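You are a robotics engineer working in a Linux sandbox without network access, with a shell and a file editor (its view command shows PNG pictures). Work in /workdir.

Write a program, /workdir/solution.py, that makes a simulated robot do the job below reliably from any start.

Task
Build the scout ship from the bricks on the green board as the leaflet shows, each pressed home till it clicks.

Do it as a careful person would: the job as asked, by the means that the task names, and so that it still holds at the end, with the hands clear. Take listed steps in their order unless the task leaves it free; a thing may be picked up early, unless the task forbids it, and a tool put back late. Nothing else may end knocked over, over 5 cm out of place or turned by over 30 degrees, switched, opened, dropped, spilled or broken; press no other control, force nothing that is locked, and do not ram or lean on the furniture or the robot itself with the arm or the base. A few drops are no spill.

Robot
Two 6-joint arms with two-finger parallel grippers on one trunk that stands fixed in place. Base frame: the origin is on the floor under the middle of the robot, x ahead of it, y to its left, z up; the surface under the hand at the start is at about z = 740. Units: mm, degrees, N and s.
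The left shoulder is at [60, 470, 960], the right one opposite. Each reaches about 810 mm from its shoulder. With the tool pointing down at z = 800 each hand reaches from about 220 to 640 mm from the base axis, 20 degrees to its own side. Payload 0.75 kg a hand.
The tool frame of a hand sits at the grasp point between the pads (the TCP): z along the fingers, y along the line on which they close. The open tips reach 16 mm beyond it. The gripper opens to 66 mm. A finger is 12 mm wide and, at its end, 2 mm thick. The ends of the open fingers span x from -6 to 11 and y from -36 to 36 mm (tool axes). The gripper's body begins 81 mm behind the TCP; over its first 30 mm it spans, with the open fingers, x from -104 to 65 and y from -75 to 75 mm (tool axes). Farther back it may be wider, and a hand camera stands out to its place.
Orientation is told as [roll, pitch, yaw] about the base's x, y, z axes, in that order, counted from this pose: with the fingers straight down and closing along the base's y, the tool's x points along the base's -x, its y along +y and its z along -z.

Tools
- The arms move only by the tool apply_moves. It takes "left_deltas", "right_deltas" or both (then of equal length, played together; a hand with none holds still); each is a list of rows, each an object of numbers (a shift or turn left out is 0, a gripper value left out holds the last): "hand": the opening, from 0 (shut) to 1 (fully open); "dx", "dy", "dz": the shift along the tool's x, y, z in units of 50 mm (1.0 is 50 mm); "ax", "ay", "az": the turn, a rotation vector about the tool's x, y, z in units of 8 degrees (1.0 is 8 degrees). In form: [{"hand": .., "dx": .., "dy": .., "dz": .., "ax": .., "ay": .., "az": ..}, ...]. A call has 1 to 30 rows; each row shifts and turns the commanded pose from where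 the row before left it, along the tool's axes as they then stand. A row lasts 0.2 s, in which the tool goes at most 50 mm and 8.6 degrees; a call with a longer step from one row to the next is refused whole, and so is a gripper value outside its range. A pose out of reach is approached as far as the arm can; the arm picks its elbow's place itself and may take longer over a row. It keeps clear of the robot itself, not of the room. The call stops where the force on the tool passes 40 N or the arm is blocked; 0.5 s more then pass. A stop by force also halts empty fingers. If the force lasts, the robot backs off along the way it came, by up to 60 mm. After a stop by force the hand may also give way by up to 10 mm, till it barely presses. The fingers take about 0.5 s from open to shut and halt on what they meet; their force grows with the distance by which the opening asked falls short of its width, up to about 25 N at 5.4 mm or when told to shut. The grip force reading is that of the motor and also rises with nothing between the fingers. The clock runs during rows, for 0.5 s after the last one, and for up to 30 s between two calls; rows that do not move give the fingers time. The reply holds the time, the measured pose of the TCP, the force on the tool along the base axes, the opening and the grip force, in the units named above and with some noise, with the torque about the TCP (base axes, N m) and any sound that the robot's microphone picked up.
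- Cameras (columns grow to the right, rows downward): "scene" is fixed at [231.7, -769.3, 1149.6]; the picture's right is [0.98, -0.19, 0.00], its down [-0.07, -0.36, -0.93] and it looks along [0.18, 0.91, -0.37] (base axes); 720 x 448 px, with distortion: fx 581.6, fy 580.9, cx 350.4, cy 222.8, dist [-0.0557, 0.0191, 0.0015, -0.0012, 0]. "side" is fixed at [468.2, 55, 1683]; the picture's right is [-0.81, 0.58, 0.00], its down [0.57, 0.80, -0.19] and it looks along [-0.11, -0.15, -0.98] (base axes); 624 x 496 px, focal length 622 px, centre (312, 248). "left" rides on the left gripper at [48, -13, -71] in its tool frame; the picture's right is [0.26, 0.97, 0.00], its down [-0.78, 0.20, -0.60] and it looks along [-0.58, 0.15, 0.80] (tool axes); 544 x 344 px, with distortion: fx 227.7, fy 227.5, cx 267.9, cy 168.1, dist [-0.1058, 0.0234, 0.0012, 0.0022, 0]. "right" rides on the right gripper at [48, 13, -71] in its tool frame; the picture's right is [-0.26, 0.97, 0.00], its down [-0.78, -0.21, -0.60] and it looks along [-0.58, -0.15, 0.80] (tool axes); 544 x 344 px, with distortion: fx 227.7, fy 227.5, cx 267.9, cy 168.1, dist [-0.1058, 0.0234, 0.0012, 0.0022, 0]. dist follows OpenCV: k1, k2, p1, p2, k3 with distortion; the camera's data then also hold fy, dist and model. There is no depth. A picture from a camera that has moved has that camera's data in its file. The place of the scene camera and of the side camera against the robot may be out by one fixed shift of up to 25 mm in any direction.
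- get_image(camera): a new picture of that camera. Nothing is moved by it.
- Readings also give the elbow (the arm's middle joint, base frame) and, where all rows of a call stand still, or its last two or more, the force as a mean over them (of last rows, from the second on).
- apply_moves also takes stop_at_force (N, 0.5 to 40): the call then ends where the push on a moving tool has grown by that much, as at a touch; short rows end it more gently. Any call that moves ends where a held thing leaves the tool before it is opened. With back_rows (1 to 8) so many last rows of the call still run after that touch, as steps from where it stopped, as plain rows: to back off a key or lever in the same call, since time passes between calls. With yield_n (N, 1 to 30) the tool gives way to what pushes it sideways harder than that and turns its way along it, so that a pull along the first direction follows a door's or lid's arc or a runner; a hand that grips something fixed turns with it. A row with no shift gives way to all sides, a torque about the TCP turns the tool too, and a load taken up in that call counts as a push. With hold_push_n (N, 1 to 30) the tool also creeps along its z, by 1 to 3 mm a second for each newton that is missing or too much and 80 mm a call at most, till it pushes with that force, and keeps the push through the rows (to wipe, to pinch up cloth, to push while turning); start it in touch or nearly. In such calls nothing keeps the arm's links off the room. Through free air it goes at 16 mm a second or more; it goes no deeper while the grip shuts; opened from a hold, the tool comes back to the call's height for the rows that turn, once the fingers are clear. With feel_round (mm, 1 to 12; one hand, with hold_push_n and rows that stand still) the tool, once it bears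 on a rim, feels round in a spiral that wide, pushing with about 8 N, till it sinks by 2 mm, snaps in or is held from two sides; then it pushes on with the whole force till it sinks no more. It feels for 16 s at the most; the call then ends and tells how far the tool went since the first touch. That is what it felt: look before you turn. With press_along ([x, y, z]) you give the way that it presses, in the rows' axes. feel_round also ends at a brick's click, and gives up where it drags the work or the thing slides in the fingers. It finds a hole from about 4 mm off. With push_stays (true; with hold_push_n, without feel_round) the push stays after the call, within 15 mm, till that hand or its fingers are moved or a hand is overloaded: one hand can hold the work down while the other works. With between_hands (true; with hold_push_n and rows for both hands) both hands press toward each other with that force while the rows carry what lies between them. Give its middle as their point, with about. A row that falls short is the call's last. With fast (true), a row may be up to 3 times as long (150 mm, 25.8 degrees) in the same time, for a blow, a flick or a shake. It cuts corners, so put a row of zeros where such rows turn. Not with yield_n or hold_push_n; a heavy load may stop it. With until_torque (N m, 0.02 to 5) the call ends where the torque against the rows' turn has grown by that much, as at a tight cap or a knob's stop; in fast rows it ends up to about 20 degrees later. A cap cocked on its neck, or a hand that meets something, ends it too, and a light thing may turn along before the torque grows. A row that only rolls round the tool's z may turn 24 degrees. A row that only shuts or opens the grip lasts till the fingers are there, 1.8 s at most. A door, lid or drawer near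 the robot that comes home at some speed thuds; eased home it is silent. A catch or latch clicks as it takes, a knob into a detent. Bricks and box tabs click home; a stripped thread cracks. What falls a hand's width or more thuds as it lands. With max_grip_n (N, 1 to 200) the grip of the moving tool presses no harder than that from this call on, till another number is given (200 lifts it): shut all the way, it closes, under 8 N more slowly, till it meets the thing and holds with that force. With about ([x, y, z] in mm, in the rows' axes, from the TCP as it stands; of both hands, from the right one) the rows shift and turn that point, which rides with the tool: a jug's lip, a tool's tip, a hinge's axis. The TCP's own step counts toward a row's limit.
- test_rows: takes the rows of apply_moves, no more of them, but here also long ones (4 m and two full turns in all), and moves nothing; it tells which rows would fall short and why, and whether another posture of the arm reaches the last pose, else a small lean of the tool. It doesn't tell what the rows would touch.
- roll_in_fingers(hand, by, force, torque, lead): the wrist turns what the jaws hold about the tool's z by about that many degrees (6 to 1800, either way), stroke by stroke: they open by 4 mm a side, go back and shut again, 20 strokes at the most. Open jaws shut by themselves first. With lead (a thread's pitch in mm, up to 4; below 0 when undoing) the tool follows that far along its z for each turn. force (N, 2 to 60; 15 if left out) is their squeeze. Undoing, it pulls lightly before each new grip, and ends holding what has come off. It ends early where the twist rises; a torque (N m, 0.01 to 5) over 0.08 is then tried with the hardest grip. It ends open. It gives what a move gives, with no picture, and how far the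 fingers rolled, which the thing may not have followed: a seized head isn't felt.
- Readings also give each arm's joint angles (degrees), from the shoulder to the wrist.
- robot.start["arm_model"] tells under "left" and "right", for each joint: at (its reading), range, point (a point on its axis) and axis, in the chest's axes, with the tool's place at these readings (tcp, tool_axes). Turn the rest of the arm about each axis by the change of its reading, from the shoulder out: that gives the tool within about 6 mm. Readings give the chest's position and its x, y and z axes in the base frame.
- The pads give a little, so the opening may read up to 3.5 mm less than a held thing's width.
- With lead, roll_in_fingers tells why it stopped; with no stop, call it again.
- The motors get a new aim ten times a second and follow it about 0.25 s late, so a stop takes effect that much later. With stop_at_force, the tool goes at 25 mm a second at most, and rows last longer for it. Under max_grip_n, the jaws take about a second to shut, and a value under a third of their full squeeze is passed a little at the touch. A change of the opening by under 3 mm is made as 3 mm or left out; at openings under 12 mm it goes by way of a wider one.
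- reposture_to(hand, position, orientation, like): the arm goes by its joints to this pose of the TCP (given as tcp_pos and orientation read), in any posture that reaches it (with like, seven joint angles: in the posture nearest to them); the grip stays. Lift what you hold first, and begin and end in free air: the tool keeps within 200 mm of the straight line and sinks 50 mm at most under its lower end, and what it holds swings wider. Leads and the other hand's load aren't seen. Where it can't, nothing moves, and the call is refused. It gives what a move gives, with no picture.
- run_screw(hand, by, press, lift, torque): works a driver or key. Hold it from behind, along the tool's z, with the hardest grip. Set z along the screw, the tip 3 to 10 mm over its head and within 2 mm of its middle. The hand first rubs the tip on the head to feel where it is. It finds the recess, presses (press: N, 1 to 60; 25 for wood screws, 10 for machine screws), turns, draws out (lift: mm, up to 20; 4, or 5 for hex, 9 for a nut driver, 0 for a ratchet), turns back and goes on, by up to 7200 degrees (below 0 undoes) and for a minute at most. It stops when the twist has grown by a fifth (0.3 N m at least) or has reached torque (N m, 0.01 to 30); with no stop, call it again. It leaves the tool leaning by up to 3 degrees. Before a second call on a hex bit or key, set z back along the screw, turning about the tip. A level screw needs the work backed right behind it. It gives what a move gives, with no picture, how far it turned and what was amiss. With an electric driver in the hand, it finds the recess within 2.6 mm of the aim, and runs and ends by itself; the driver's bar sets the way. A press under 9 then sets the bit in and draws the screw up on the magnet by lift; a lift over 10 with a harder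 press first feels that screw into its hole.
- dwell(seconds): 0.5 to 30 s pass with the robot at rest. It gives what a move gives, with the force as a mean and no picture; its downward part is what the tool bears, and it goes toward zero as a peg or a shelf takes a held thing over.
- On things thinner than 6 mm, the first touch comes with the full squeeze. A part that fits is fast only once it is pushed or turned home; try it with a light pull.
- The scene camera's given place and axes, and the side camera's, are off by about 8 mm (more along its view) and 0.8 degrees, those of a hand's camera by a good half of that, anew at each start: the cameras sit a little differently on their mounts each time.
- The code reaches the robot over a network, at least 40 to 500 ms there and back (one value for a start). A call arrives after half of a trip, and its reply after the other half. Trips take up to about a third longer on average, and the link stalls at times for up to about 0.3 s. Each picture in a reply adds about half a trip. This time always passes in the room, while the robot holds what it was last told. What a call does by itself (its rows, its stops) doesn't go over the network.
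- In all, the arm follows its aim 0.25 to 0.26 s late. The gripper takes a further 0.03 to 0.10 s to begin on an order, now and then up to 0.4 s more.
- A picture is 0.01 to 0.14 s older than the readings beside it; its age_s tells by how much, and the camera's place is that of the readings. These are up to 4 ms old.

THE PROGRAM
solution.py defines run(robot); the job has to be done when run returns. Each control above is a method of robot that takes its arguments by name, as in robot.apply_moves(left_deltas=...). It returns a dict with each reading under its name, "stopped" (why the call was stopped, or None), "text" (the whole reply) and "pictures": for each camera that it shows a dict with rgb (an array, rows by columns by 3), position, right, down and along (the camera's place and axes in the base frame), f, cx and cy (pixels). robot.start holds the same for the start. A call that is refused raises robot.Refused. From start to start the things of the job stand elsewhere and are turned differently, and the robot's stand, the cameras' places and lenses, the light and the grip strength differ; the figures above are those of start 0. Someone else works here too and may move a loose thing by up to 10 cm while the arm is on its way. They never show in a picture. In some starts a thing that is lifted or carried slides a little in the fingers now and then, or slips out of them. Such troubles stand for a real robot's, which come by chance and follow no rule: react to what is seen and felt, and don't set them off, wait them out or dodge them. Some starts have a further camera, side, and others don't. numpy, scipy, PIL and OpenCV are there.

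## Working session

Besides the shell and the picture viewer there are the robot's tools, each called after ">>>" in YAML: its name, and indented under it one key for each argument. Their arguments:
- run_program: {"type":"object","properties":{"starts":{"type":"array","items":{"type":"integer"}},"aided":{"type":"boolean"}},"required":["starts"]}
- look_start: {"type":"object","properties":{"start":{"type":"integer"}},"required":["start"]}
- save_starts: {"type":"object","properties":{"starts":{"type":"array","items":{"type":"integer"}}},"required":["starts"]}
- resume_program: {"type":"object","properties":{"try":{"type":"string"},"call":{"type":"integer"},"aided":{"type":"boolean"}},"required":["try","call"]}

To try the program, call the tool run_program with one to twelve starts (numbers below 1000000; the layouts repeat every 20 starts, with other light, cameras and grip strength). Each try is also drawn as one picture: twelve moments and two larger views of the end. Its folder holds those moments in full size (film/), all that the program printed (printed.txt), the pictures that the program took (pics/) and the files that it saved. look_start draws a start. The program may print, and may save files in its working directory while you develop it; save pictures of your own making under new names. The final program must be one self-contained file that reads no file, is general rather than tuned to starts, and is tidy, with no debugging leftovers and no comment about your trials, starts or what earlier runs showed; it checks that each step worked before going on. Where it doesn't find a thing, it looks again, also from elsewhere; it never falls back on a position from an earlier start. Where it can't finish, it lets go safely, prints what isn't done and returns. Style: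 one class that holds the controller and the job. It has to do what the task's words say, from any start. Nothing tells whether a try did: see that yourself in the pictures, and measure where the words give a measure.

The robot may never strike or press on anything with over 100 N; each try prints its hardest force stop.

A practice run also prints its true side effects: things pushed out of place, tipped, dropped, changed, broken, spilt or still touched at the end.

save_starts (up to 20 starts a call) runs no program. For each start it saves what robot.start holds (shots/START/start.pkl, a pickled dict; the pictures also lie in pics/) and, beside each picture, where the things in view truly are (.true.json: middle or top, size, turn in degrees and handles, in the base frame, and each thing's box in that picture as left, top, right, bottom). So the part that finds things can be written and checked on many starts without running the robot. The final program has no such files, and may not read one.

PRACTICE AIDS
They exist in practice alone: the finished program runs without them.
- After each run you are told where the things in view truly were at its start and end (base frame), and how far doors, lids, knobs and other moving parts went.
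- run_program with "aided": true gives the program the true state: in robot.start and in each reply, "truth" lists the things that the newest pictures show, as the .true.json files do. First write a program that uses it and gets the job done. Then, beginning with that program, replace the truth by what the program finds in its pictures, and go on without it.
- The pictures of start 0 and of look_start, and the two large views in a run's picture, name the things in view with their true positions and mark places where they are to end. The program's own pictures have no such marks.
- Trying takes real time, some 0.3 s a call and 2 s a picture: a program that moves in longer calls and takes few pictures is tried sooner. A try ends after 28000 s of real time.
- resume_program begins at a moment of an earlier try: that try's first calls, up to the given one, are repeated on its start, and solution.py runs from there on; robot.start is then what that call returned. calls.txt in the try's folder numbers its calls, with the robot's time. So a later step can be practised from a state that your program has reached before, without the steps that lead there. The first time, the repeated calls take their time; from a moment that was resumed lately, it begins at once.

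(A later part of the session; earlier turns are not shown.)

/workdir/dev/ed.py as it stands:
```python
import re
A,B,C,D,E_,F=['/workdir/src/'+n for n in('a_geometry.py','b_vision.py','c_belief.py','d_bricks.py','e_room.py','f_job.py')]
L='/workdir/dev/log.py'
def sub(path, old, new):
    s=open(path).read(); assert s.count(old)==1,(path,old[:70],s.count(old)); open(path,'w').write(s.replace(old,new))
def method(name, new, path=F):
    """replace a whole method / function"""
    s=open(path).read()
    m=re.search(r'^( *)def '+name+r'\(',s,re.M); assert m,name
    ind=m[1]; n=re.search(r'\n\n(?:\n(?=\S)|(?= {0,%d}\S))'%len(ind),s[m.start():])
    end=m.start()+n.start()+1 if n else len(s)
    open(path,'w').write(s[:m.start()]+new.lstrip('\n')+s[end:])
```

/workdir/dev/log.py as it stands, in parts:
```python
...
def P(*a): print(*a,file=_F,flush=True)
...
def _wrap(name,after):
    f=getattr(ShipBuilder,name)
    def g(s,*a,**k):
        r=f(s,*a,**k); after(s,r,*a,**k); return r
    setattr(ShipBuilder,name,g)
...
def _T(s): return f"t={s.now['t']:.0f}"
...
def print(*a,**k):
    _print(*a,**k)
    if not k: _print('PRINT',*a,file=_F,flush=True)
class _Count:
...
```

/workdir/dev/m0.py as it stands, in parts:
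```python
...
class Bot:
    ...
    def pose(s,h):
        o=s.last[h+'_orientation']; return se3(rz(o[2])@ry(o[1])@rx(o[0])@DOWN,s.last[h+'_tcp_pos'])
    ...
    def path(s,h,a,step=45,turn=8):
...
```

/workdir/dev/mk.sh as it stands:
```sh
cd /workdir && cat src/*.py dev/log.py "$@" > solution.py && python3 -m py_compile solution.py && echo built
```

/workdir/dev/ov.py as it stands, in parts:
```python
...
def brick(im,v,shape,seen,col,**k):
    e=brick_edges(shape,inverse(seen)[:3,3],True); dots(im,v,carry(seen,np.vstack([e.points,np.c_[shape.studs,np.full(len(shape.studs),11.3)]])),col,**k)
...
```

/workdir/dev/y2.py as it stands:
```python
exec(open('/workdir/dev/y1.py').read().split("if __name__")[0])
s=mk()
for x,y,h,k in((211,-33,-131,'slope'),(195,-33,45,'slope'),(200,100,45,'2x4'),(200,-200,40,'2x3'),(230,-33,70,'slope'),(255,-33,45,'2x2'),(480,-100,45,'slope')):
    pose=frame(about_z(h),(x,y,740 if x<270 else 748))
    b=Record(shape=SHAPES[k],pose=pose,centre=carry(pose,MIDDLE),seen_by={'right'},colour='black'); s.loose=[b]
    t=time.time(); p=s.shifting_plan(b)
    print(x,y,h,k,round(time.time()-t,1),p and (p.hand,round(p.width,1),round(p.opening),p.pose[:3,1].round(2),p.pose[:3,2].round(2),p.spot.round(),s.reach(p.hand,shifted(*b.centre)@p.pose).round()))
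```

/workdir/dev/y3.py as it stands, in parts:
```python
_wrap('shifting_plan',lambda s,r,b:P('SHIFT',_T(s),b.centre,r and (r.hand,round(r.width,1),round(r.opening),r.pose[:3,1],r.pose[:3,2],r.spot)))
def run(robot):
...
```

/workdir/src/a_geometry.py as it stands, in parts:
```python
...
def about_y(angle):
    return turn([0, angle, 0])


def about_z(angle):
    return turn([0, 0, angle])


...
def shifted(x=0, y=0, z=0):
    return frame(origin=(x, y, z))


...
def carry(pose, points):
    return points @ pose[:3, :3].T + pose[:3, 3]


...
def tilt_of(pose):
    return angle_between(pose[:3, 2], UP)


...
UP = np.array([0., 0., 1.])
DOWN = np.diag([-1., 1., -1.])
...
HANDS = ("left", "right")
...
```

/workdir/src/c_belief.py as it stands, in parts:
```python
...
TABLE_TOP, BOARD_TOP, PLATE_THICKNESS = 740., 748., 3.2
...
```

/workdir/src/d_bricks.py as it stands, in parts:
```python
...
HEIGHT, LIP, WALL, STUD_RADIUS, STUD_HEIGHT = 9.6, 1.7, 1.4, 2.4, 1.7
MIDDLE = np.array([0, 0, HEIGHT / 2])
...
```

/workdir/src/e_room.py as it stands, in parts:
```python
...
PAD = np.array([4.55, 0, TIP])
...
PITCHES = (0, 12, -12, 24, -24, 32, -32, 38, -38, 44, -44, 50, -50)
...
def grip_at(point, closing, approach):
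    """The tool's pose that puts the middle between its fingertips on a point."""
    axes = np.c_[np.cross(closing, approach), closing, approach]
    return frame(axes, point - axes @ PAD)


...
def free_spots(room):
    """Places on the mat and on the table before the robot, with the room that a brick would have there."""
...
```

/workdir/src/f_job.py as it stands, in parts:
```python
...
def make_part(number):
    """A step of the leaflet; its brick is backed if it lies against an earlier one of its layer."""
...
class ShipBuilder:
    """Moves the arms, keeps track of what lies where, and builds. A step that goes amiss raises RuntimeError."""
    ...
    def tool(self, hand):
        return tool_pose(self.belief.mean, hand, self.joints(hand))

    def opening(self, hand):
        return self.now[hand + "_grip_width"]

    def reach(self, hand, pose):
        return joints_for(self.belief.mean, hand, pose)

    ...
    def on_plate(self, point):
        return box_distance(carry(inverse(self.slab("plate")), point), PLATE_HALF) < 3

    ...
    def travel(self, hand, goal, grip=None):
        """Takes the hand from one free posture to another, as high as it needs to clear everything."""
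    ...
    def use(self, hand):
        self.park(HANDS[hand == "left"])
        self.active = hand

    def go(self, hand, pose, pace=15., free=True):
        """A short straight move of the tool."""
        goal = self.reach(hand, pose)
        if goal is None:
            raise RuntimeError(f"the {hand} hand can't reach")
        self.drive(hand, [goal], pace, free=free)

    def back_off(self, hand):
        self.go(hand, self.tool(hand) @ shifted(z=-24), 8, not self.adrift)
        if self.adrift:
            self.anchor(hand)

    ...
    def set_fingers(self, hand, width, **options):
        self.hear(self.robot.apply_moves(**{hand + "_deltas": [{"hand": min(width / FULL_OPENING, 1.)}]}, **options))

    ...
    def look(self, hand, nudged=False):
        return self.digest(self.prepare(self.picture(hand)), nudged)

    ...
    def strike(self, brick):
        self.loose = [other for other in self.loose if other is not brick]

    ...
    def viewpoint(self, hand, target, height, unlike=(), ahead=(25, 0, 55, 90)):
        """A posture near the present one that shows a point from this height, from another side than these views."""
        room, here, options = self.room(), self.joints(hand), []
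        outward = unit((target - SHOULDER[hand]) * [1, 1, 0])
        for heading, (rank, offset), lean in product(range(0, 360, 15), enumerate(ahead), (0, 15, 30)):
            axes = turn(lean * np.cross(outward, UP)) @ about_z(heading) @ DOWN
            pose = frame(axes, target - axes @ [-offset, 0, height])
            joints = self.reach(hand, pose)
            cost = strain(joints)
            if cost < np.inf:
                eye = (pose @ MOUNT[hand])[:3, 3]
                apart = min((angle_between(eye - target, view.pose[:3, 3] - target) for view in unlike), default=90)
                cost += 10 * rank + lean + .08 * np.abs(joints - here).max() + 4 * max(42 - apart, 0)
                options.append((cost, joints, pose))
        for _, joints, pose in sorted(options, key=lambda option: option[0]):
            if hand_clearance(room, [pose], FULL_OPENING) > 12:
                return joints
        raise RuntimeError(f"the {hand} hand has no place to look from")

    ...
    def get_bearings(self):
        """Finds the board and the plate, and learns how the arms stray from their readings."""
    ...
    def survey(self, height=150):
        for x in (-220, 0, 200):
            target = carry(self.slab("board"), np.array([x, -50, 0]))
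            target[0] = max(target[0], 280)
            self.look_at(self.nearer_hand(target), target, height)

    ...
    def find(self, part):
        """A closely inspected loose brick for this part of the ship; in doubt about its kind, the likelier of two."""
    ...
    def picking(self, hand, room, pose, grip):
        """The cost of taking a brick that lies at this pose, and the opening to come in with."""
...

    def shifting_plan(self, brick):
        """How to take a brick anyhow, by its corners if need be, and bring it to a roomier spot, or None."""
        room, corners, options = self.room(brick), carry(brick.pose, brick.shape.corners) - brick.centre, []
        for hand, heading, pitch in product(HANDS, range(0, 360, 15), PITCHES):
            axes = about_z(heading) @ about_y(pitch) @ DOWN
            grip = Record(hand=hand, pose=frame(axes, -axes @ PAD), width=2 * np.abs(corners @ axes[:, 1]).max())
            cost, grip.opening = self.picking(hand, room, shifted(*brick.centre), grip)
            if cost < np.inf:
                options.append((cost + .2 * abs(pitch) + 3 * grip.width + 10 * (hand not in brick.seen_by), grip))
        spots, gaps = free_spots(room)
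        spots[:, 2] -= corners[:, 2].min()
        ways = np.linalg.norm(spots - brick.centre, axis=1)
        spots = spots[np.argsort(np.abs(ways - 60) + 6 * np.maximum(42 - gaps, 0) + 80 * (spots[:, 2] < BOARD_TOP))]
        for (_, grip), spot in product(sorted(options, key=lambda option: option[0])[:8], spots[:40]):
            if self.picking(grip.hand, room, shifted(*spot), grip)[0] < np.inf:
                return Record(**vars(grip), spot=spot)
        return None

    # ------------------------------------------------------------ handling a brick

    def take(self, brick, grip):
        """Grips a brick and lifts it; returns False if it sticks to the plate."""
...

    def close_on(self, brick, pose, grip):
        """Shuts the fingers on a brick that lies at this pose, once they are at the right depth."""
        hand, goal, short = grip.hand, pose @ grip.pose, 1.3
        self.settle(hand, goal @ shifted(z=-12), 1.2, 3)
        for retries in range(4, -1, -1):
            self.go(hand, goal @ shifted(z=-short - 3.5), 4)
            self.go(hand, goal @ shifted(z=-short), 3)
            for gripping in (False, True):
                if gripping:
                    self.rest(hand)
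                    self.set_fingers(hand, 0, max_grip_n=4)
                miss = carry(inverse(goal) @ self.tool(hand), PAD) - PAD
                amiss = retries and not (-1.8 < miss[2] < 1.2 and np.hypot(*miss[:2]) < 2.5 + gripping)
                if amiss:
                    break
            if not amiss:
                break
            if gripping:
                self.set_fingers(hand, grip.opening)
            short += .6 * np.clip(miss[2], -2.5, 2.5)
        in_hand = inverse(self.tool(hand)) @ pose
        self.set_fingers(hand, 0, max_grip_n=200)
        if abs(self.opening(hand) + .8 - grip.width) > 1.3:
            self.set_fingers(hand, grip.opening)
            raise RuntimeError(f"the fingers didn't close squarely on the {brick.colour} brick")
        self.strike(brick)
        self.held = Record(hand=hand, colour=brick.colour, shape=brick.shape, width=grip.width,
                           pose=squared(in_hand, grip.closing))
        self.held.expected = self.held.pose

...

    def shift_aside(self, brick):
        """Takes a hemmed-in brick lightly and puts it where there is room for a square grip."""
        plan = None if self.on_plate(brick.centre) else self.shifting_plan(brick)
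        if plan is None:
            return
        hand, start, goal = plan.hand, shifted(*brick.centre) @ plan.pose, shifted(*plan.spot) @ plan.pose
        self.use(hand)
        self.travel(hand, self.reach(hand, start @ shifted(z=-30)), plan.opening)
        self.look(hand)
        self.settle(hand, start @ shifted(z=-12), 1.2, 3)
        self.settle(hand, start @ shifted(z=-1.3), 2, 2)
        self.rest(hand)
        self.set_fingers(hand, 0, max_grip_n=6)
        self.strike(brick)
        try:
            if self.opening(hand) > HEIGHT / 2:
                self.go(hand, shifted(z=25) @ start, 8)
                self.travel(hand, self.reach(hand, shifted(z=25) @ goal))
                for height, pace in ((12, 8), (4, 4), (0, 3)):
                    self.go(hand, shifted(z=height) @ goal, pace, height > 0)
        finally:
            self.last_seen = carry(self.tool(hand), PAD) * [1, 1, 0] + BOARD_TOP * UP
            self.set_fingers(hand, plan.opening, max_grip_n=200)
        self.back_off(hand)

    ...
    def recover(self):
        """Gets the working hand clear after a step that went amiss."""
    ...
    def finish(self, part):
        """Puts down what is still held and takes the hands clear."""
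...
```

View /workdir/runs/061_start207/film.png

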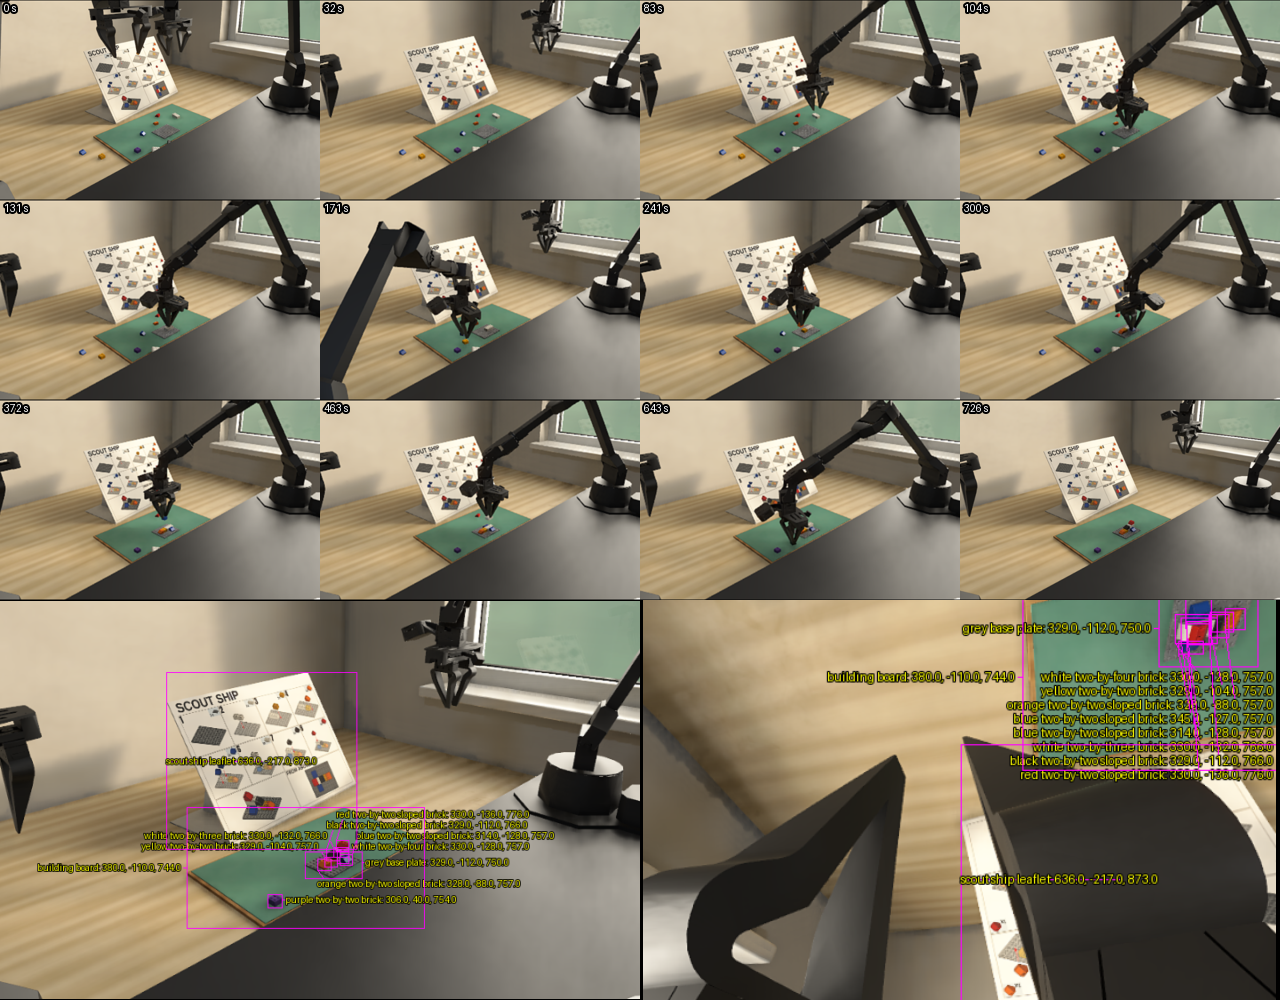

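```bash
cd /workdir; cp -r src bak/src_061; cat src/*.py > bak/solution_061.py; cat > dev/y4.py <<'E'
_wrap('shifting_plan',lambda s,r,b:P('SHIFT',_T(s),b.colour,b.centre,'tilt',round(tilt_of(b.pose)),r and (r.hand,round(r.width,1),round(r.opening),r.spot)))
def run(robot):
    s=ShipBuilder(_Count(robot))
    try:
        s.get_bearings(); s.survey()
        pick=s.picking
        for k in (0,1,3,5,6,7):
            part=make_part(k); b=s.find(part)
            ax=[b.pose[:3,i] for i in range(3)]
            def skewed(hand,room,pose,grip):
                if max(abs(grip.pose[:3,1]@a) for a in ax)>np.cos(np.radians(33)): return np.inf,None
                return pick(hand,room,pose,grip)
            s.picking=skewed
            try: s.shift_aside(b)
            except s.troubles as e: print(e)
            s.picking=pick; s.recover(); s.strike(b)
            b=s.find(part); P('AFTER',b.colour,b.centre,round(tilt_of(b.pose)))
        s.finish(make_part(7)); print('done')
    except Exception: P(traceback.format_exc()); print('EXC')
E
sh dev/mk.sh dev/y4.py
```

```text
built
```

>>> run_program:
  starts: [204,207,208,212]

```text
start 204: the program ran to its end; ended at 338 s after 168 calls; force stops 0; side effects: none; picture: runs/062_start204/film.png
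truly, at the start (base frame, mm): grey base plate middle [332.0, -123.0, 750.0], turned -88.0 degrees; white two-by-four brick middle [257.0, -106.0, 748.0], turned 83.0 degrees; yellow two-by-two brick middle [346.0, 133.0, 746.0], turned 146.0 degrees; orange two-by-two sloped brick middle [363.0, -38.0, 754.0], turned -56.0 degrees; blue two-by-two sloped brick middle [296.0, 100.0, 746.0], turned 74.0 degrees; blue two-by-two sloped brick middle [428.0, -196.0, 754.0], turned 31.0 degrees; white two-by-three brick middle [261.0, -153.0, 749.0], turned 109.0 degrees; black two-by-two sloped brick middle [279.0, -50.0, 754.0], turned -36.0 degrees; red two-by-two sloped brick middle [324.0, -55.0, 754.0], turned 3.0 degrees; purple two-by-two brick middle [306.0, 27.0, 754.0], turned -86.0 degrees; building board middle [381.0, -123.0, 744.0], turned -90.0 degrees; scout ship leaflet middle [634.0, -158.0, 873.0], turned -83.0 degrees
truly, at the end (base frame, mm): grey base plate middle [332.0, -123.0, 750.0], turned -88.0 degrees; white two-by-four brick middle [257.0, -106.0, 748.0], turned 83.0 degrees; yellow two-by-two brick middle [365.0, 37.0, 754.0], turned 146.0 degrees; orange two-by-two sloped brick middle [363.0, -38.0, 754.0], turned -56.0 degrees; blue two-by-two sloped brick middle [296.0, 100.0, 746.0], turned 74.0 degrees; blue two-by-two sloped brick middle [429.0, -195.0, 754.0], turned 26.0 degrees; white two-by-three brick middle [261.0, -153.0, 749.0], turned 109.0 degrees; black two-by-two sloped brick middle [280.0, -50.0, 754.0], turned -28.0 degrees; red two-by-two sloped brick middle [326.0, -57.0, 754.0], turned 0.0 degrees; building board middle [381.0, -123.0, 744.0], turned -90.0 degrees; scout ship leaflet middle [634.0, -158.0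, 873.0], turned -83.0 degrees; purple two-by-two brick middle [306.0, 27.0, 754.0], turned -86.0 degrees
the right hand was stopped on its way
the right hand was stopped on its way
the right hand was stopped on its way
done

start 207: the program ran to its end; ended at 313 s after 203 calls; force stops 0; side effects: none; picture: runs/062_start207/film.png
truly, at the start (base frame, mm): grey base plate middle [331.0, -110.0, 750.0], turned -89.0 degrees; white two-by-four brick middle [384.0, -221.0, 754.0], turned 171.0 degrees; yellow two-by-two brick middle [366.0, 133.0, 746.0], turned 92.0 degrees; orange two-by-two sloped brick middle [397.0, -123.0, 754.0], turned -13.0 degrees; blue two-by-two sloped brick middle [428.0, 165.0, 746.0], turned -166.0 degrees; blue two-by-two sloped brick middle [372.0, -38.0, 754.0], turned -158.0 degrees; white two-by-three brick middle [269.0, -3.0, 752.0], turned 66.0 degrees; black two-by-two sloped brick middle [267.0, -65.0, 751.0], turned -127.0 degrees; red two-by-two sloped brick middle [440.0, -173.0, 754.0], turned 22.0 degrees; building board middle [380.0, -110.0, 744.0], turned -90.0 degrees; scout ship leaflet middle [636.0, -217.0, 873.0], turned -82.0 degrees; purple two-by-two brick middle [306.0, 41.0, 754.0], turned -86.0 degrees
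truly, at the end (base frame, mm): grey base plate middle [331.0, -110.0, 750.0], turned -89.0 degrees; white two-by-four brick middle [399.0, -267.0, 754.0], turned 136.0 degrees; yellow two-by-two brick middle [376.0, 47.0, 754.0], turned 92.0 degrees; orange two-by-two sloped brick middle [397.0, -123.0, 754.0], turned -13.0 degrees; blue two-by-two sloped brick middle [428.0, 165.0, 746.0], turned -166.0 degrees; blue two-by-two sloped brick middle [366.0, -37.0, 754.0], turned -122.0 degrees; white two-by-three brick middle [331.0, -23.0, 754.0], turned 74.0 degrees; black two-by-two sloped brick middle [265.0, -66.0, 750.0], turned -127.0 degrees; red two-by-two sloped brick middle [444.0, -175.0, 754.0], turned 21.0 degrees; building board middle [380.0, -110.0, 744.0], turned -90.0 degrees; scout ship leaflet middle [636.0, -217.0, 873.0], turned -82.0 degrees; purple two-by-two brick middle [306.0, 41.0, 754.0], turned -86.0 degrees
the right hand was stopped on its way
the right hand was stopped on its way
the right hand was stopped on its way
done

start 208: the program ran to its end; ended at 284 s after 190 calls; force stops 0; side effects: none; picture: runs/062_start208/film.png
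truly, at the start (base frame, mm): grey base plate middle [331.0, -110.0, 750.0], turned -89.0 degrees; white two-by-four brick middle [393.0, -227.0, 754.0], turned -95.0 degrees; yellow two-by-two brick middle [406.0, 96.0, 750.0], turned 138.0 degrees; orange two-by-two sloped brick middle [441.0, -50.0, 754.0], turned 55.0 degrees; blue two-by-two sloped brick middle [302.0, 161.0, 746.0], turned 72.0 degrees; blue two-by-two sloped brick middle [383.0, -46.0, 754.0], turned -32.0 degrees; white two-by-three brick middle [411.0, -6.0, 754.0], turned -84.0 degrees; black two-by-two sloped brick middle [258.0, -59.0, 748.0], turned 97.0 degrees; red two-by-two sloped brick middle [413.0, -188.0, 754.0], turned 179.0 degrees; purple two-by-two brick middle [306.0, 41.0, 754.0], turned -86.0 degrees; building board middle [380.0, -110.0, 744.0], turned -90.0 degrees; scout ship leaflet middle [638.0, -114.0, 873.0], turned -87.0 degrees
truly, at the end (base frame, mm): grey base plate middle [331.0, -110.0, 750.0], turned -89.0 degrees; white two-by-four brick middle [346.0, -263.0, 754.0], turned -61.0 degrees; yellow two-by-two brick middle [373.0, 42.0, 754.0], turned 135.0 degrees; orange two-by-two sloped brick middle [441.0, -50.0, 754.0], turned 55.0 degrees; blue two-by-two sloped brick middle [302.0, 161.0, 746.0], turned 72.0 degrees; blue two-by-two sloped brick middle [384.0, -49.0, 754.0], turned -54.0 degrees; white two-by-three brick middle [353.0, 4.0, 754.0], turned -120.0 degrees; black two-by-two sloped brick middle [258.0, -59.0, 748.0], turned 97.0 degrees; red two-by-two sloped brick middle [410.0, -188.0, 754.0], turned -167.0 degrees; building board middle [380.0, -110.0, 744.0], turned -90.0 degrees; purple two-by-two brick middle [306.0, 41.0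, 754.0], turned -86.0 degrees
the right hand was stopped on its way
the right hand was stopped on its way
done

start 212: the program ran to its end; ended at 330 s after 200 calls; force stops 0; side effects: none; picture: runs/062_start212/film.png
truly, at the start (base frame, mm): grey base plate middle [393.0, 37.0, 750.0], turned -89.0 degrees; white two-by-four brick middle [454.0, -58.0, 754.0], turned -78.0 degrees; yellow two-by-two brick middle [363.0, 239.0, 751.0], turned -153.0 degrees; orange two-by-two sloped brick middle [411.0, 117.0, 754.0], turned 162.0 degrees; blue two-by-two sloped brick middle [444.0, 280.0, 746.0], turned -84.0 degrees; blue two-by-two sloped brick middle [377.0, 102.0, 754.0], turned -76.0 degrees; white two-by-three brick middle [310.0, 12.0, 746.0], turned 68.0 degrees; black two-by-two sloped brick middle [448.0, 149.0, 754.0], turned -171.0 degrees; red two-by-two sloped brick middle [457.0, 3.0, 754.0], turned 74.0 degrees; purple two-by-two brick middle [368.0, 187.0, 754.0], turned -86.0 degrees; building board middle [442.0, 37.0, 744.0], turned -90.0 degrees; scout ship leaflet middle [691.0, 1.0, 873.0], turned -92.0 degrees
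truly, at the end (base frame, mm): grey base plate middle [393.0, 37.0, 750.0], turned -89.0 degrees; white two-by-four brick middle [458.0, -124.0, 754.0], turned -106.0 degrees; yellow two-by-two brick middle [360.0, 243.0, 750.0], turned -148.0 degrees; orange two-by-two sloped brick middle [411.0, 117.0, 754.0], turned 162.0 degrees; blue two-by-two sloped brick middle [444.0, 280.0, 746.0], turned -84.0 degrees; blue two-by-two sloped brick middle [374.0, 100.0, 754.0], turned -101.0 degrees; white two-by-three brick middle [364.0, -37.0, 754.0], turned 67.0 degrees; black two-by-two sloped brick middle [446.0, 150.0, 754.0], turned -172.0 degrees; red two-by-two sloped brick middle [463.0, 7.0, 754.0], turned 56.0 degrees; purple two-by-two brick middle [368.0, 187.0, 754.0], turned -86.0 degrees
the left hand was stopped on its way
the left hand was stopped on its way
done
```

```bash
cd /workdir; cat src/*.py > solution.py; for d in runs/062_start*; do echo == $d; grep -E "SHIFT|AFTER|fingers|PRINT|heard|Error" $d/o.txt | sed 's/np.float64//g' | cut -c1-130; done
```

```text
== runs/062_start204
SHIFT t=100 white [ 257.87 -107.22  748.  ] tilt 90 None
AFTER white [ 258.35 -106.52  748.04] 90
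SHIFT t=133 yellow [347.05 132.5  744.87] tilt 0 ('left', (21.9), 36, array([366.  ,  36.  , 752.81]))
    fingers 0 21.2 z 745.82
    fingers 36 36.2 z 751.02
AFTER yellow [364.9   36.13 753.01] 0
SHIFT t=184 blue [ 427.1  -196.43  752.95] tilt 0 ('right', (22.3), 36, array([ 402.  , -252.  ,  752.81]))
    fingers 0 20.2 z 753.31
    fingers 36 36.5 z 773.82
PRINT the right hand was stopped on its way
AFTER blue [296.28  98.31 744.98] 0
SHIFT t=212 white [ 261.59 -153.18  747.94] tilt 26 None
AFTER white [ 260.85 -152.92  748.59] 30
SHIFT t=263 black [278.35 -50.64 752.81] tilt 0 ('right', (22.1), 36, array([402. ,   0. , 752.8]))
    fingers 0 19.2 z 753.01
    fingers 36 36.0 z 773.93
PRINT the right hand was stopped on its way
AFTER black [280.94 -50.82 752.82] 0
SHIFT t=302 red [323.95 -56.45 752.97] tilt 0 ('right', (22.3), 36, array([402.  , -72.  , 752.81]))
    fingers 0 18.8 z 754.17
    fingers 36 36.0 z 777.27
PRINT the right hand was stopped on its way
AFTER red [325.69 -57.91 752.93] 0
PRINT done
== runs/062_start207
SHIFT t=67 white [ 389.   -221.45  752.95] tilt 0 ('right', (31.4), 45, array([ 414. , -276. ,  752.8]))
    fingers 0 15.4 z 755.7
    fingers 45 45.3 z 751.86
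AFTER white [ 402.28 -267.37  753.  ] 0
SHIFT t=146 yellow [368.54 132.39 744.74] tilt 0 ('left', (22.3), 36, array([378. ,  48. , 752.8]))
    fingers 0 21.4 z 746.37
    fingers 36 36.3 z 749.94
AFTER yellow [378.93  45.87 752.92] 0
SHIFT t=185 blue [375.41 -38.3  752.88] tilt 0 ('right', (22.2), 36, array([414.  ,   0.  , 752.81]))
    fingers 0 10.3 z 755.75
    fingers 36 36.1 z 778.73
PRINT the right hand was stopped on its way
AFTER blue [429.99 164.18 744.88] 0
SHIFT t=210 white [273.82  -3.8  751.89] tilt 36 ('right', (22.0), 36, array([330.  , -24.  , 759.41]))
    fingers 0 17.7 z 752.18
    fingers 36 35.6 z 758.2
AFTER white [334.02 -23.27 752.85] 0
SHIFT t=254 black [270.43 -65.39 750.47] tilt 31 ('right', (22.5), 37, array([294.  , -12.  , 757.82]))
    fingers 0 19.3 z 751.25
    fingers 37 36.6 z 773.05
PRINT the right hand was stopped on its way
AFTER black [268.06 -66.87 749.85] 25
SHIFT t=286 red [ 443.48 -173.11  752.96] tilt 0 ('right', (22.1), 36, array([ 390.  , -204.  ,  752.81]))
    fingers 0 18.4 z 754.61
    fingers 36 36.1 z 777.92
PRINT the right hand was stopped on its way
AFTER red [ 446.82 -175.21  753.  ] 0
PRINT done
== runs/062_start208
SHIFT t=60 white [ 399.5  -224.91  753.11] tilt 0 ('right', (31.2), 45, array([ 354.  , -264.  ,  752.81]))
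    fingers 0 15.2 z 752.25
    fingers 45 45.2 z 752.07
AFTER white [ 351.37 -260.81  753.13] 0
SHIFT t=107 yellow [411.85  96.97 749.52] tilt 25 ('left', (22.3), 36, array([378.  ,  48.  , 757.02]))
    fingers 0 21.8 z 748.62
    fingers 36 36.8 z 754.91
AFTER yellow [378.97  43.97 753.07] 0
SHIFT t=149 blue [389.17 -44.16 752.95] tilt 0 ('right', (22.3), 36, array([330. , -24. , 752.8]))
    fingers 0 15.0 z 755.42
    fingers 36 36.0 z 777.92
PRINT the right hand was stopped on its way
AFTER blue [307.72 161.65 744.76] 0
SHIFT t=173 white [417.72  -4.44 753.14] tilt 0 ('right', (26.8), 41, array([354. ,   0. , 752.8]))
    fingers 0 15.2 z 754.15
    fingers 41 40.2 z 751.71
AFTER white [359.17   6.04 753.03] 0
SHIFT t=216 black [264.55 -56.5  748.08] tilt 90 None
AFTER black [263.66 -56.58 748.05] 90
SHIFT t=257 red [ 417.31 -186.53  752.82] tilt 0 ('right', (22.3), 36, array([ 354.  , -192.  ,  752.81]))
    fingers 0 18.2 z 754.28
    fingers 36 36.0 z 778.2
PRINT the right hand was stopped on its way
AFTER red [ 414.33 -187.53  752.93] 0
PRINT done
== runs/062_start212
SHIFT t=91 white [503.35 -76.25 752.91] tilt 0 ('right', (32.8), 47, array([ 462.  , -120.  ,  752.81]))
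    fingers 0 15.4 z 753.89
    fingers 47 46.4 z 751.62
AFTER white [ 461.   -122.44  753.22] 0
SHIFT t=140 yellow [359.75 239.67 754.56] tilt 64 ('left', (18.6), 33, array([426.  , 204.  , 759.51]))
    fingers 0 4.1 z 756.49
    fingers 33 32.2 z 756.63
AFTER yellow [359.83 242.54 749.23] 24
SHIFT t=175 blue [377.97 102.06 753.  ] tilt 0 ('left', (22.3), 36, array([474.  ,  84.  , 752.81]))
    fingers 0 13.0 z 755.89
    fingers 36 36.0 z 777.34
PRINT the left hand was stopped on its way
AFTER blue [442.18 281.56 744.63] 0
SHIFT t=196 white [311.79  12.12 745.05] tilt 0 ('left', (27.1), 41, array([366. , -36. , 752.8]))
    fingers 0 26.1 z 746.22
    fingers 41 41.2 z 751.89
AFTER white [365.24 -35.65 753.08] 0
SHIFT t=248 black [447.29 150.73 752.91] tilt 0 ('left', (22.0), 36, array([474. , 204. , 752.8]))
    fingers 0 19.7 z 753.03
    fingers 36 36.0 z 773.45
PRINT the left hand was stopped on its way
AFTER black [445.2  152.38 752.81] 0
SHIFT t=280 red [458.41   4.96 752.85] tilt 0 ('left', (22.3), 36, array([426. , -48. , 752.8]))
    fingers 0 13.3 z 755.17
    fingers 36 36.0 z 752.25
AFTER red [464.22   8.89 752.87] 0
PRINT done
```

```bash
cd /workdir; python3 - <<'E'
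import sys; sys.path.insert(0,'dev')
from ed import *
method('shifting_plan','''
    def shifting_plan(self, brick):
        """How to take a brick by its thick part, over its corners if need be, to a roomier spot; or None."""
        core = carry(brick.pose, MIDDLE - np.array([2, 0, .5]) * brick.shape.sloped)
        room, corners, options = self.room(brick), carry(brick.pose, brick.shape.corners) - core, []
        for hand, heading, pitch, depth in product(HANDS, range(0, 360, 15), PITCHES, (1.5, 0)):
            _, closing, approach = (about_z(heading) @ about_y(pitch) @ DOWN).T
            grip = Record(hand=hand, pose=grip_at(depth * approach, closing, approach), core=core,
                          width=2 * np.abs(corners @ closing).max())
            cost, grip.opening = self.picking(hand, room, shifted(*core), grip)
            if cost < np.inf:
                options.append((cost + .2 * abs(pitch) + 3 * grip.width - 8 * depth - 10 * (hand in brick.seen_by), grip))
        spots, gaps = free_spots(room)
        costs = (np.abs(np.linalg.norm(spots - core, axis=1) - 60) + 6 * np.maximum(42 - gaps, 0)
                 + 80 * (spots[:, 2] < BOARD_TOP))
        spots = spots[np.argsort(costs)[:40]] - corners[:, 2].min() * UP
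        for (_, grip), spot in product(sorted(options, key=lambda option: option[0])[:8], spots):
            if self.picking(grip.hand, room, shifted(*spot), grip)[0] < np.inf:
                return Record(**vars(grip), spot=spot)
        return None
''')
sub(F,'''            if cost < np.inf:
                options.append((cost + .2 * abs(pitch) + 3 * grip.width - 8 * depth - 10 * (hand in brick.seen_by), grip))
''','''            if cost < np.inf:
                cost += .2 * abs(pitch) + 3 * grip.width - 8 * depth + 10 * (hand not in brick.seen_by)
                options.append((cost, grip))
''')
sub(F,'''    def close_on(self, brick, pose, grip):
        """Shuts the fingers on a brick that lies at this pose, once they are at the right depth."""
        hand, goal, short = grip.hand, pose @ grip.pose, 1.3
''','''    def pinch(self, goal, grip):
        """Brings the open fingers to this pose, and shuts them lightly once they are at the right depth."""
        hand, short = grip.hand, 1.3
''')
sub(F,'''            short += .6 * np.clip(miss[2], -2.5, 2.5)
''','''            short += .6 * np.clip(miss[2], -2.5, 2.5)

    def close_on(self, brick, pose, grip):
        """Grips a brick that lies at this pose."""
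        hand = grip.hand
        self.pinch(pose @ grip.pose, grip)
''')
method('shift_aside','''
    def shift_aside(self, brick):
        """Takes a hemmed-in brick lightly and puts it where there is room for a square grip."""
        plan = None if self.on_plate(brick.centre) else self.shifting_plan(brick)
        if plan is None:
            return
        hand, start, goal = plan.hand, shifted(*plan.core) @ plan.pose, shifted(*plan.spot) @ plan.pose
        self.use(hand)
        self.travel(hand, self.reach(hand, start @ shifted(z=-30)), plan.opening)
        self.look(hand)
        self.strike(brick)
        try:
            self.pinch(start, plan)
            if self.opening(hand) > HEIGHT / 2:
                self.go(hand, shifted(z=25) @ start, 8)
                self.travel(hand, self.reach(hand, shifted(z=25) @ goal))
                for height, pace in ((12, 8), (4, 4), (1, 3)):
                    self.go(hand, shifted(z=height) @ goal, pace, height > 1)
        finally:
            self.last_seen = carry(self.tool(hand), PAD) * [1, 1, 0] + BOARD_TOP * UP
            self.set_fingers(hand, plan.opening, max_grip_n=200)
        self.back_off(hand)
''')
E
python3 dev/y2.py | sed 's/np.float64//g' | cut -c1-170; sed -i 's/for k in (0,1,3,5,6,7)/for k in (1,2,3,6,7)/' dev/y4.py; sh dev/mk.sh dev/y4.py
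```

```text
211 -33 -131 slope 1.9 ('right', (25.3), 39, array([-0., -1.,  0.]), array([-0.41,  0.  , -0.91]), array([306., -24., 752.]), array([  62.,   46.,   81.,   23.,   66., -1
195 -33 45 slope 2.0 ('right', (25.2), 39, array([0., 1., 0.]), array([-0.41,  0.  , -0.91]), array([306., -24., 752.]), array([63., 46., 82., 23., 65., 50.]))
200 100 45 2x4 1.8 ('left', (29.6), 44, array([-0.26,  0.97,  0.  ]), array([-0.51, -0.14, -0.85]), array([306.,  48., 753.]), array([-53.,  39., 102., -36.,  58., -44.])
200 -200 40 2x3 1.2 ('right', (27.4), 41, array([0., 1., 0.]), array([-0.41,  0.  , -0.91]), array([ 306., -204.,  753.]), array([ 49.,  29., 119.,  24.,  50.,  31.]))
230 -33 70 slope 1.8 ('right', (24.0), 38, array([-0., -1.,  0.]), array([-0.21,  0.  , -0.98]), array([306., -24., 752.]), array([  64.,   43.,   85.,   13.,   58., -123
255 -33 45 2x2 1.9 ('right', (22.3), 36, array([0., 1., 0.]), array([ 0.,  0., -1.]), array([306.,   0., 753.]), array([65., 42., 86.,  0., 52., 65.]))
480 -100 45 slope 0.9 ('right', (15.8), 30, array([-0.71,  0.71,  0.  ]), array([ 0.15,  0.15, -0.98]), array([414., -96., 752.]), array([41., 48., 73.,  1., 47., -5.]))
built
```

>>> run_program:
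  starts: [204,207,208,212]

```text
start 204: the program ran to its end; ended at 301 s after 159 calls; force stops 0; side effects: none; picture: runs/063_start204/film.png
truly, at the start (base frame, mm): grey base plate middle [332.0, -123.0, 750.0], turned -88.0 degrees; white two-by-four brick middle [257.0, -106.0, 748.0], turned 83.0 degrees; yellow two-by-two brick middle [346.0, 133.0, 746.0], turned 146.0 degrees; orange two-by-two sloped brick middle [363.0, -38.0, 754.0], turned -56.0 degrees; blue two-by-two sloped brick middle [296.0, 100.0, 746.0], turned 74.0 degrees; blue two-by-two sloped brick middle [428.0, -196.0, 754.0], turned 31.0 degrees; white two-by-three brick middle [261.0, -153.0, 749.0], turned 109.0 degrees; black two-by-two sloped brick middle [279.0, -50.0, 754.0], turned -36.0 degrees; red two-by-two sloped brick middle [324.0, -55.0, 754.0], turned 3.0 degrees; purple two-by-two brick middle [306.0, 27.0, 754.0], turned -86.0 degrees; building board middle [381.0, -123.0, 744.0], turned -90.0 degrees; scout ship leaflet middle [634.0, -158.0, 873.0], turned -83.0 degrees
truly, at the end (base frame, mm): grey base plate middle [332.0, -123.0, 750.0], turned -88.0 degrees; white two-by-four brick middle [257.0, -106.0, 748.0], turned 83.0 degrees; yellow two-by-two brick middle [367.0, 38.0, 754.0], turned 148.0 degrees; orange two-by-two sloped brick middle [362.0, -38.0, 754.0], turned -61.0 degrees; blue two-by-two sloped brick middle [296.0, 100.0, 746.0], turned 74.0 degrees; blue two-by-two sloped brick middle [427.0, -196.0, 754.0], turned 34.0 degrees; white two-by-three brick middle [261.0, -153.0, 749.0], turned 109.0 degrees; black two-by-two sloped brick middle [278.0, -50.0, 754.0], turned -34.0 degrees; red two-by-two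 sloped brick middle [324.0, -55.0, 754.0], turned 2.0 degrees; building board middle [381.0, -123.0, 744.0], turned -90.0 degrees; scout ship leaflet middle [634.0, -158.0, 873.0], turned -83.0 degrees; purple two-by-two brick middle [306.0, 27.0, 754.0], turned -86.0 degrees
the right hand was stopped on its way
the right hand was stopped on its way
the right hand was stopped on its way
the right hand was stopped on its way
done

start 207: the program ran to its end; ended at 250 s after 164 calls; force stops 0; side effects: none; picture: runs/063_start207/film.png
truly, at the start (base frame, mm): grey base plate middle [331.0, -110.0, 750.0], turned -89.0 degrees; white two-by-four brick middle [384.0, -221.0, 754.0], turned 171.0 degrees; yellow two-by-two brick middle [366.0, 133.0, 746.0], turned 92.0 degrees; orange two-by-two sloped brick middle [397.0, -123.0, 754.0], turned -13.0 degrees; blue two-by-two sloped brick middle [428.0, 165.0, 746.0], turned -166.0 degrees; blue two-by-two sloped brick middle [372.0, -38.0, 754.0], turned -158.0 degrees; white two-by-three brick middle [269.0, -3.0, 752.0], turned 66.0 degrees; black two-by-two sloped brick middle [267.0, -65.0, 751.0], turned -127.0 degrees; red two-by-two sloped brick middle [440.0, -173.0, 754.0], turned 22.0 degrees; building board middle [380.0, -110.0, 744.0], turned -90.0 degrees; scout ship leaflet middle [636.0, -217.0, 873.0], turned -82.0 degrees; purple two-by-two brick middle [306.0, 41.0, 754.0], turned -86.0 degrees
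truly, at the end (base frame, mm): grey base plate middle [331.0, -110.0, 750.0], turned -89.0 degrees; white two-by-four brick middle [384.0, -221.0, 754.0], turned 171.0 degrees; yellow two-by-two brick middle [362.0, 49.0, 754.0], turned 92.0 degrees; orange two-by-two sloped brick middle [398.0, -123.0, 754.0], turned -15.0 degrees; blue two-by-two sloped brick middle [428.0, 165.0, 746.0], turned -166.0 degrees; blue two-by-two sloped brick middle [372.0, -38.0, 754.0], turned -160.0 degrees; white two-by-three brick middle [269.0, -3.0, 752.0], turned 66.0 degrees; black two-by-two sloped brick middle [264.0, -64.0, 750.0], turned -148.0 degrees; red two-by-two sloped brick middle [440.0, -174.0, 754.0], turned 24.0 degrees; building board middle [380.0, -110.0, 744.0], turned -90.0 degrees; scout ship leaflet middle [636.0, -217.0, 873.0], turned -82.0 degrees; purple two-by-two brick middle [306.0, 41.0, 754.0], turned -86.0 degrees
the right hand was stopped on its way
the right hand was stopped on its way
the right hand was stopped on its way
the right hand was stopped on its way
done

start 208: the program ran to its end; ended at 256 s after 156 calls; force stops 0; side effects: none; picture: runs/063_start208/film.png
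truly, at the start (base frame, mm): grey base plate middle [331.0, -110.0, 750.0], turned -89.0 degrees; white two-by-four brick middle [393.0, -227.0, 754.0], turned -95.0 degrees; yellow two-by-two brick middle [406.0, 96.0, 750.0], turned 138.0 degrees; orange two-by-two sloped brick middle [441.0, -50.0, 754.0], turned 55.0 degrees; blue two-by-two sloped brick middle [302.0, 161.0, 746.0], turned 72.0 degrees; blue two-by-two sloped brick middle [383.0, -46.0, 754.0], turned -32.0 degrees; white two-by-three brick middle [411.0, -6.0, 754.0], turned -84.0 degrees; black two-by-two sloped brick middle [258.0, -59.0, 748.0], turned 97.0 degrees; red two-by-two sloped brick middle [413.0, -188.0, 754.0], turned 179.0 degrees; purple two-by-two brick middle [306.0, 41.0, 754.0], turned -86.0 degrees; building board middle [380.0, -110.0, 744.0], turned -90.0 degrees; scout ship leaflet middle [638.0, -114.0, 873.0], turned -87.0 degrees
truly, at the end (base frame, mm): grey base plate middle [413.0, -123.0, 750.0], turned -90.0 degrees; white two-by-four brick middle [393.0, -227.0, 754.0], turned -95.0 degrees; yellow two-by-two brick middle [360.0, 55.0, 754.0], turned 139.0 degrees; orange two-by-two sloped brick middle [442.0, -50.0, 754.0], turned 57.0 degrees; blue two-by-two sloped brick middle [302.0, 161.0, 746.0], turned 72.0 degrees; blue two-by-two sloped brick middle [325.0, -26.0, 754.0], turned -31.0 degrees; white two-by-three brick middle [411.0, -6.0, 754.0], turned -84.0 degrees; black two-by-two sloped brick middle [258.0, -59.0, 748.0], turned 97.0 degrees; red two-by-two sloped brick middle [413.0, -188.0, 754.0], turned 173.0 degrees; building board middle [380.0, -110.0, 744.0], turned -90.0 degrees; purple two-by-two brick middle [306.0, 41.0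, 754.0], turned -86.0 degrees
the right hand was stopped on its way
the right hand was stopped on its way
done

start 212: the program ran to its end; ended at 278 s after 189 calls; force stops 0; side effects: none; picture: runs/063_start212/film.png
truly, at the start (base frame, mm): grey base plate middle [393.0, 37.0, 750.0], turned -89.0 degrees; white two-by-four brick middle [454.0, -58.0, 754.0], turned -78.0 degrees; yellow two-by-two brick middle [363.0, 239.0, 751.0], turned -153.0 degrees; orange two-by-two sloped brick middle [411.0, 117.0, 754.0], turned 162.0 degrees; blue two-by-two sloped brick middle [444.0, 280.0, 746.0], turned -84.0 degrees; blue two-by-two sloped brick middle [377.0, 102.0, 754.0], turned -76.0 degrees; white two-by-three brick middle [310.0, 12.0, 746.0], turned 68.0 degrees; black two-by-two sloped brick middle [448.0, 149.0, 754.0], turned -171.0 degrees; red two-by-two sloped brick middle [457.0, 3.0, 754.0], turned 74.0 degrees; purple two-by-two brick middle [368.0, 187.0, 754.0], turned -86.0 degrees; building board middle [442.0, 37.0, 744.0], turned -90.0 degrees; scout ship leaflet middle [691.0, 1.0, 873.0], turned -92.0 degrees
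truly, at the end (base frame, mm): grey base plate middle [393.0, 37.0, 750.0], turned -89.0 degrees; white two-by-four brick middle [454.0, -58.0, 754.0], turned -78.0 degrees; yellow two-by-two brick middle [426.0, 200.0, 754.0], turned 179.0 degrees; orange two-by-two sloped brick middle [412.0, 118.0, 754.0], turned 163.0 degrees; blue two-by-two sloped brick middle [444.0, 280.0, 746.0], turned -84.0 degrees; blue two-by-two sloped brick middle [461.0, 92.0, 754.0], turned -74.0 degrees; white two-by-three brick middle [310.0, 12.0, 746.0], turned 68.0 degrees; black two-by-two sloped brick middle [474.0, 199.0, 754.0], turned -137.0 degrees; red two-by-two sloped brick middle [457.0, 3.0, 754.0], turned 75.0 degrees; purple two-by-two brick middle [368.0, 187.0, 754.0], turned -86.0 degrees
the left hand was stopped on its way
the right hand was stopped on its way
done
```

```bash
cd /workdir; cat src/*.py > solution.py; for d in runs/063_start*; do echo == $d; grep -E "SHIFT|AFTER|fingers|PRINT|heard|Error" $d/o.txt | sed 's/np.float64//g' | cut -c1-130; done
```

```text
== runs/063_start204
SHIFT t=80 yellow [347.74 132.91 744.9 ] tilt 0 ('left', (22.0), 36, array([366.  ,  36.  , 752.81]))
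    fingers 0 21.5 z 743.0
    fingers 36 36.5 z 750.64
AFTER yellow [366.85  37.31 753.01] 0
SHIFT t=134 orange [363.23 -39.19 752.94] tilt 0 ('right', (24.3), 38, array([414. , -12. , 752.3]))
    fingers 0 20.8 z 751.57
    fingers 38 38.0 z 771.59
PRINT the right hand was stopped on its way
AFTER orange [363.   -38.85 752.99] 0
SHIFT t=173 blue [ 427.67 -196.93  753.01] tilt 0 ('right', (25.1), 39, array([ 402.  , -252.  ,  752.31]))
    fingers 0 21.5 z 751.85
    fingers 39 39.5 z 775.24
PRINT the right hand was stopped on its way
AFTER blue [296.19  98.37 744.94] 0
SHIFT t=219 black [278.75 -50.34 752.96] tilt 0 ('right', (24.5), 38, array([330. , -12. , 752.3]))
    fingers 0 21.2 z 751.39
    fingers 38 38.0 z 772.8
PRINT the right hand was stopped on its way
AFTER black [278.58 -50.25 752.97] 0
SHIFT t=261 red [324.11 -56.3  752.79] tilt 0 ('right', (25.1), 39, array([402.  , -72.  , 752.31]))
    fingers 0 20.5 z 752.32
    fingers 39 39.0 z 777.33
PRINT the right hand was stopped on its way
AFTER red [323.56 -55.52 752.91] 0
PRINT done
== runs/063_start207
SHIFT t=66 yellow [369.77 132.21 744.76] tilt 0 ('left', (22.3), 36, array([366. ,  48. , 752.8]))
    fingers 0 21.6 z 744.08
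    fingers 36 36.8 z 751.57
AFTER yellow [366.5   48.52 752.86] 0
SHIFT t=109 orange [ 401.79 -124.09  753.  ] tilt 0 ('right', (25.0), 39, array([414. , -84. , 752.3]))
    fingers 0 20.2 z 752.74
    fingers 39 39.3 z 775.75
PRINT the right hand was stopped on its way
AFTER orange [ 402.31 -124.31  753.  ] 0
SHIFT t=140 blue [376.17 -38.94 752.92] tilt 0 ('right', (24.6), 39, array([414. ,   0. , 752.3]))
    fingers 0 20.9 z 751.96
    fingers 39 39.1 z 773.94
PRINT the right hand was stopped on its way
AFTER blue [429.23 163.28 744.93] 0
SHIFT t=180 black [271.55 -65.09 750.4 ] tilt 34 ('right', (19.8), 34, array([330.  , -12.  , 758.57]))
    fingers 0 15.0 z 750.28
    fingers 34 34.0 z 774.04
PRINT the right hand was stopped on its way
AFTER black [268.34 -64.56 749.15] 25
SHIFT t=217 red [ 443.74 -172.9   752.93] tilt 0 ('right', (24.6), 39, array([ 414. , -276. ,  752.3]))
    fingers 0 20.2 z 752.43
    fingers 39 39.1 z 777.47
PRINT the right hand was stopped on its way
AFTER red [ 444.08 -174.3   752.75] 0
PRINT done
== runs/063_start208
SHIFT t=65 yellow [411.99  97.65 749.21] tilt 24 ('left', (22.4), 36, array([366.  ,  60.  , 756.98]))
    fingers 0 22.2 z 748.02
    fingers 36 36.2 z 754.81
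AFTER yellow [365.88  57.06 752.93] 0
SHIFT t=110 orange [447.24 -48.03 753.05] tilt 0 ('right', (24.3), 38, array([426. , -96. , 752.3]))
    fingers 0 21.0 z 752.04
    fingers 38 38.0 z 773.14
PRINT the right hand was stopped on its way
AFTER orange [447.84 -48.57 753.03] 0
SHIFT t=146 blue [388.53 -44.53 753.02] tilt 0 ('right', (25.1), 39, array([330. , -24. , 752.3]))
    fingers 0 21.5 z 750.91
    fingers 39 39.5 z 751.19
AFTER blue [307.34 161.53 744.8 ] 0
SHIFT t=196 black [263.47 -56.84 748.08] tilt 90 None
AFTER black [263.42 -56.51 748.08] 90
SHIFT t=218 red [ 417.83 -186.57  752.93] tilt 0 ('right', (25.2), 39, array([ 354.  , -192.  ,  752.31]))
    fingers 0 20.0 z 752.11
    fingers 39 38.8 z 776.47
PRINT the right hand was stopped on its way
AFTER red [ 417.13 -186.93  752.82] 0
PRINT done
== runs/063_start212
SHIFT t=73 yellow [363.99 238.11 749.5 ] tilt 34 ('left', (22.8), 37, array([426.  , 204.  , 758.16]))
    fingers 0 15.4 z 751.02
    fingers 37 36.5 z 758.46
AFTER yellow [425.79 201.54 752.9 ] 0
SHIFT t=113 orange [411.87 117.89 752.97] tilt 0 ('left', (25.0), 39, array([474. ,  96. , 752.3]))
    fingers 0 19.4 z 753.02
    fingers 39 39.4 z 753.18
    fingers 0 20.6 z 751.8
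    fingers 39 38.9 z 774.08
PRINT the left hand was stopped on its way
AFTER orange [412.76 119.03 753.  ] 0
SHIFT t=148 blue [377.67 102.75 752.99] tilt 0 ('left', (25.2), 39, array([462.  ,  96.  , 752.31]))
    fingers 0 21.8 z 750.46
    fingers 39 39.7 z 751.83
AFTER blue [441.76 281.75 744.69] 0
SHIFT t=177 black [447.62 151.03 752.92] tilt 0 ('left', (24.4), 38, array([474. , 204. , 752.3]))
    fingers 0 19.7 z 752.92
    fingers 38 38.6 z 752.9
    fingers 0 15.4 z 751.62
    fingers 38 38.3 z 751.66
AFTER black [472.16 202.02 752.82] 0
SHIFT t=239 red [458.03   6.16 752.85] tilt 0 ('right', (25.2), 39, array([390.  , -48.  , 752.31]))
    fingers 0 20.9 z 752.14
    fingers 39 38.9 z 775.31
PRINT the right hand was stopped on its way
AFTER red [458.13   4.91 752.85] 0
PRINT done
```

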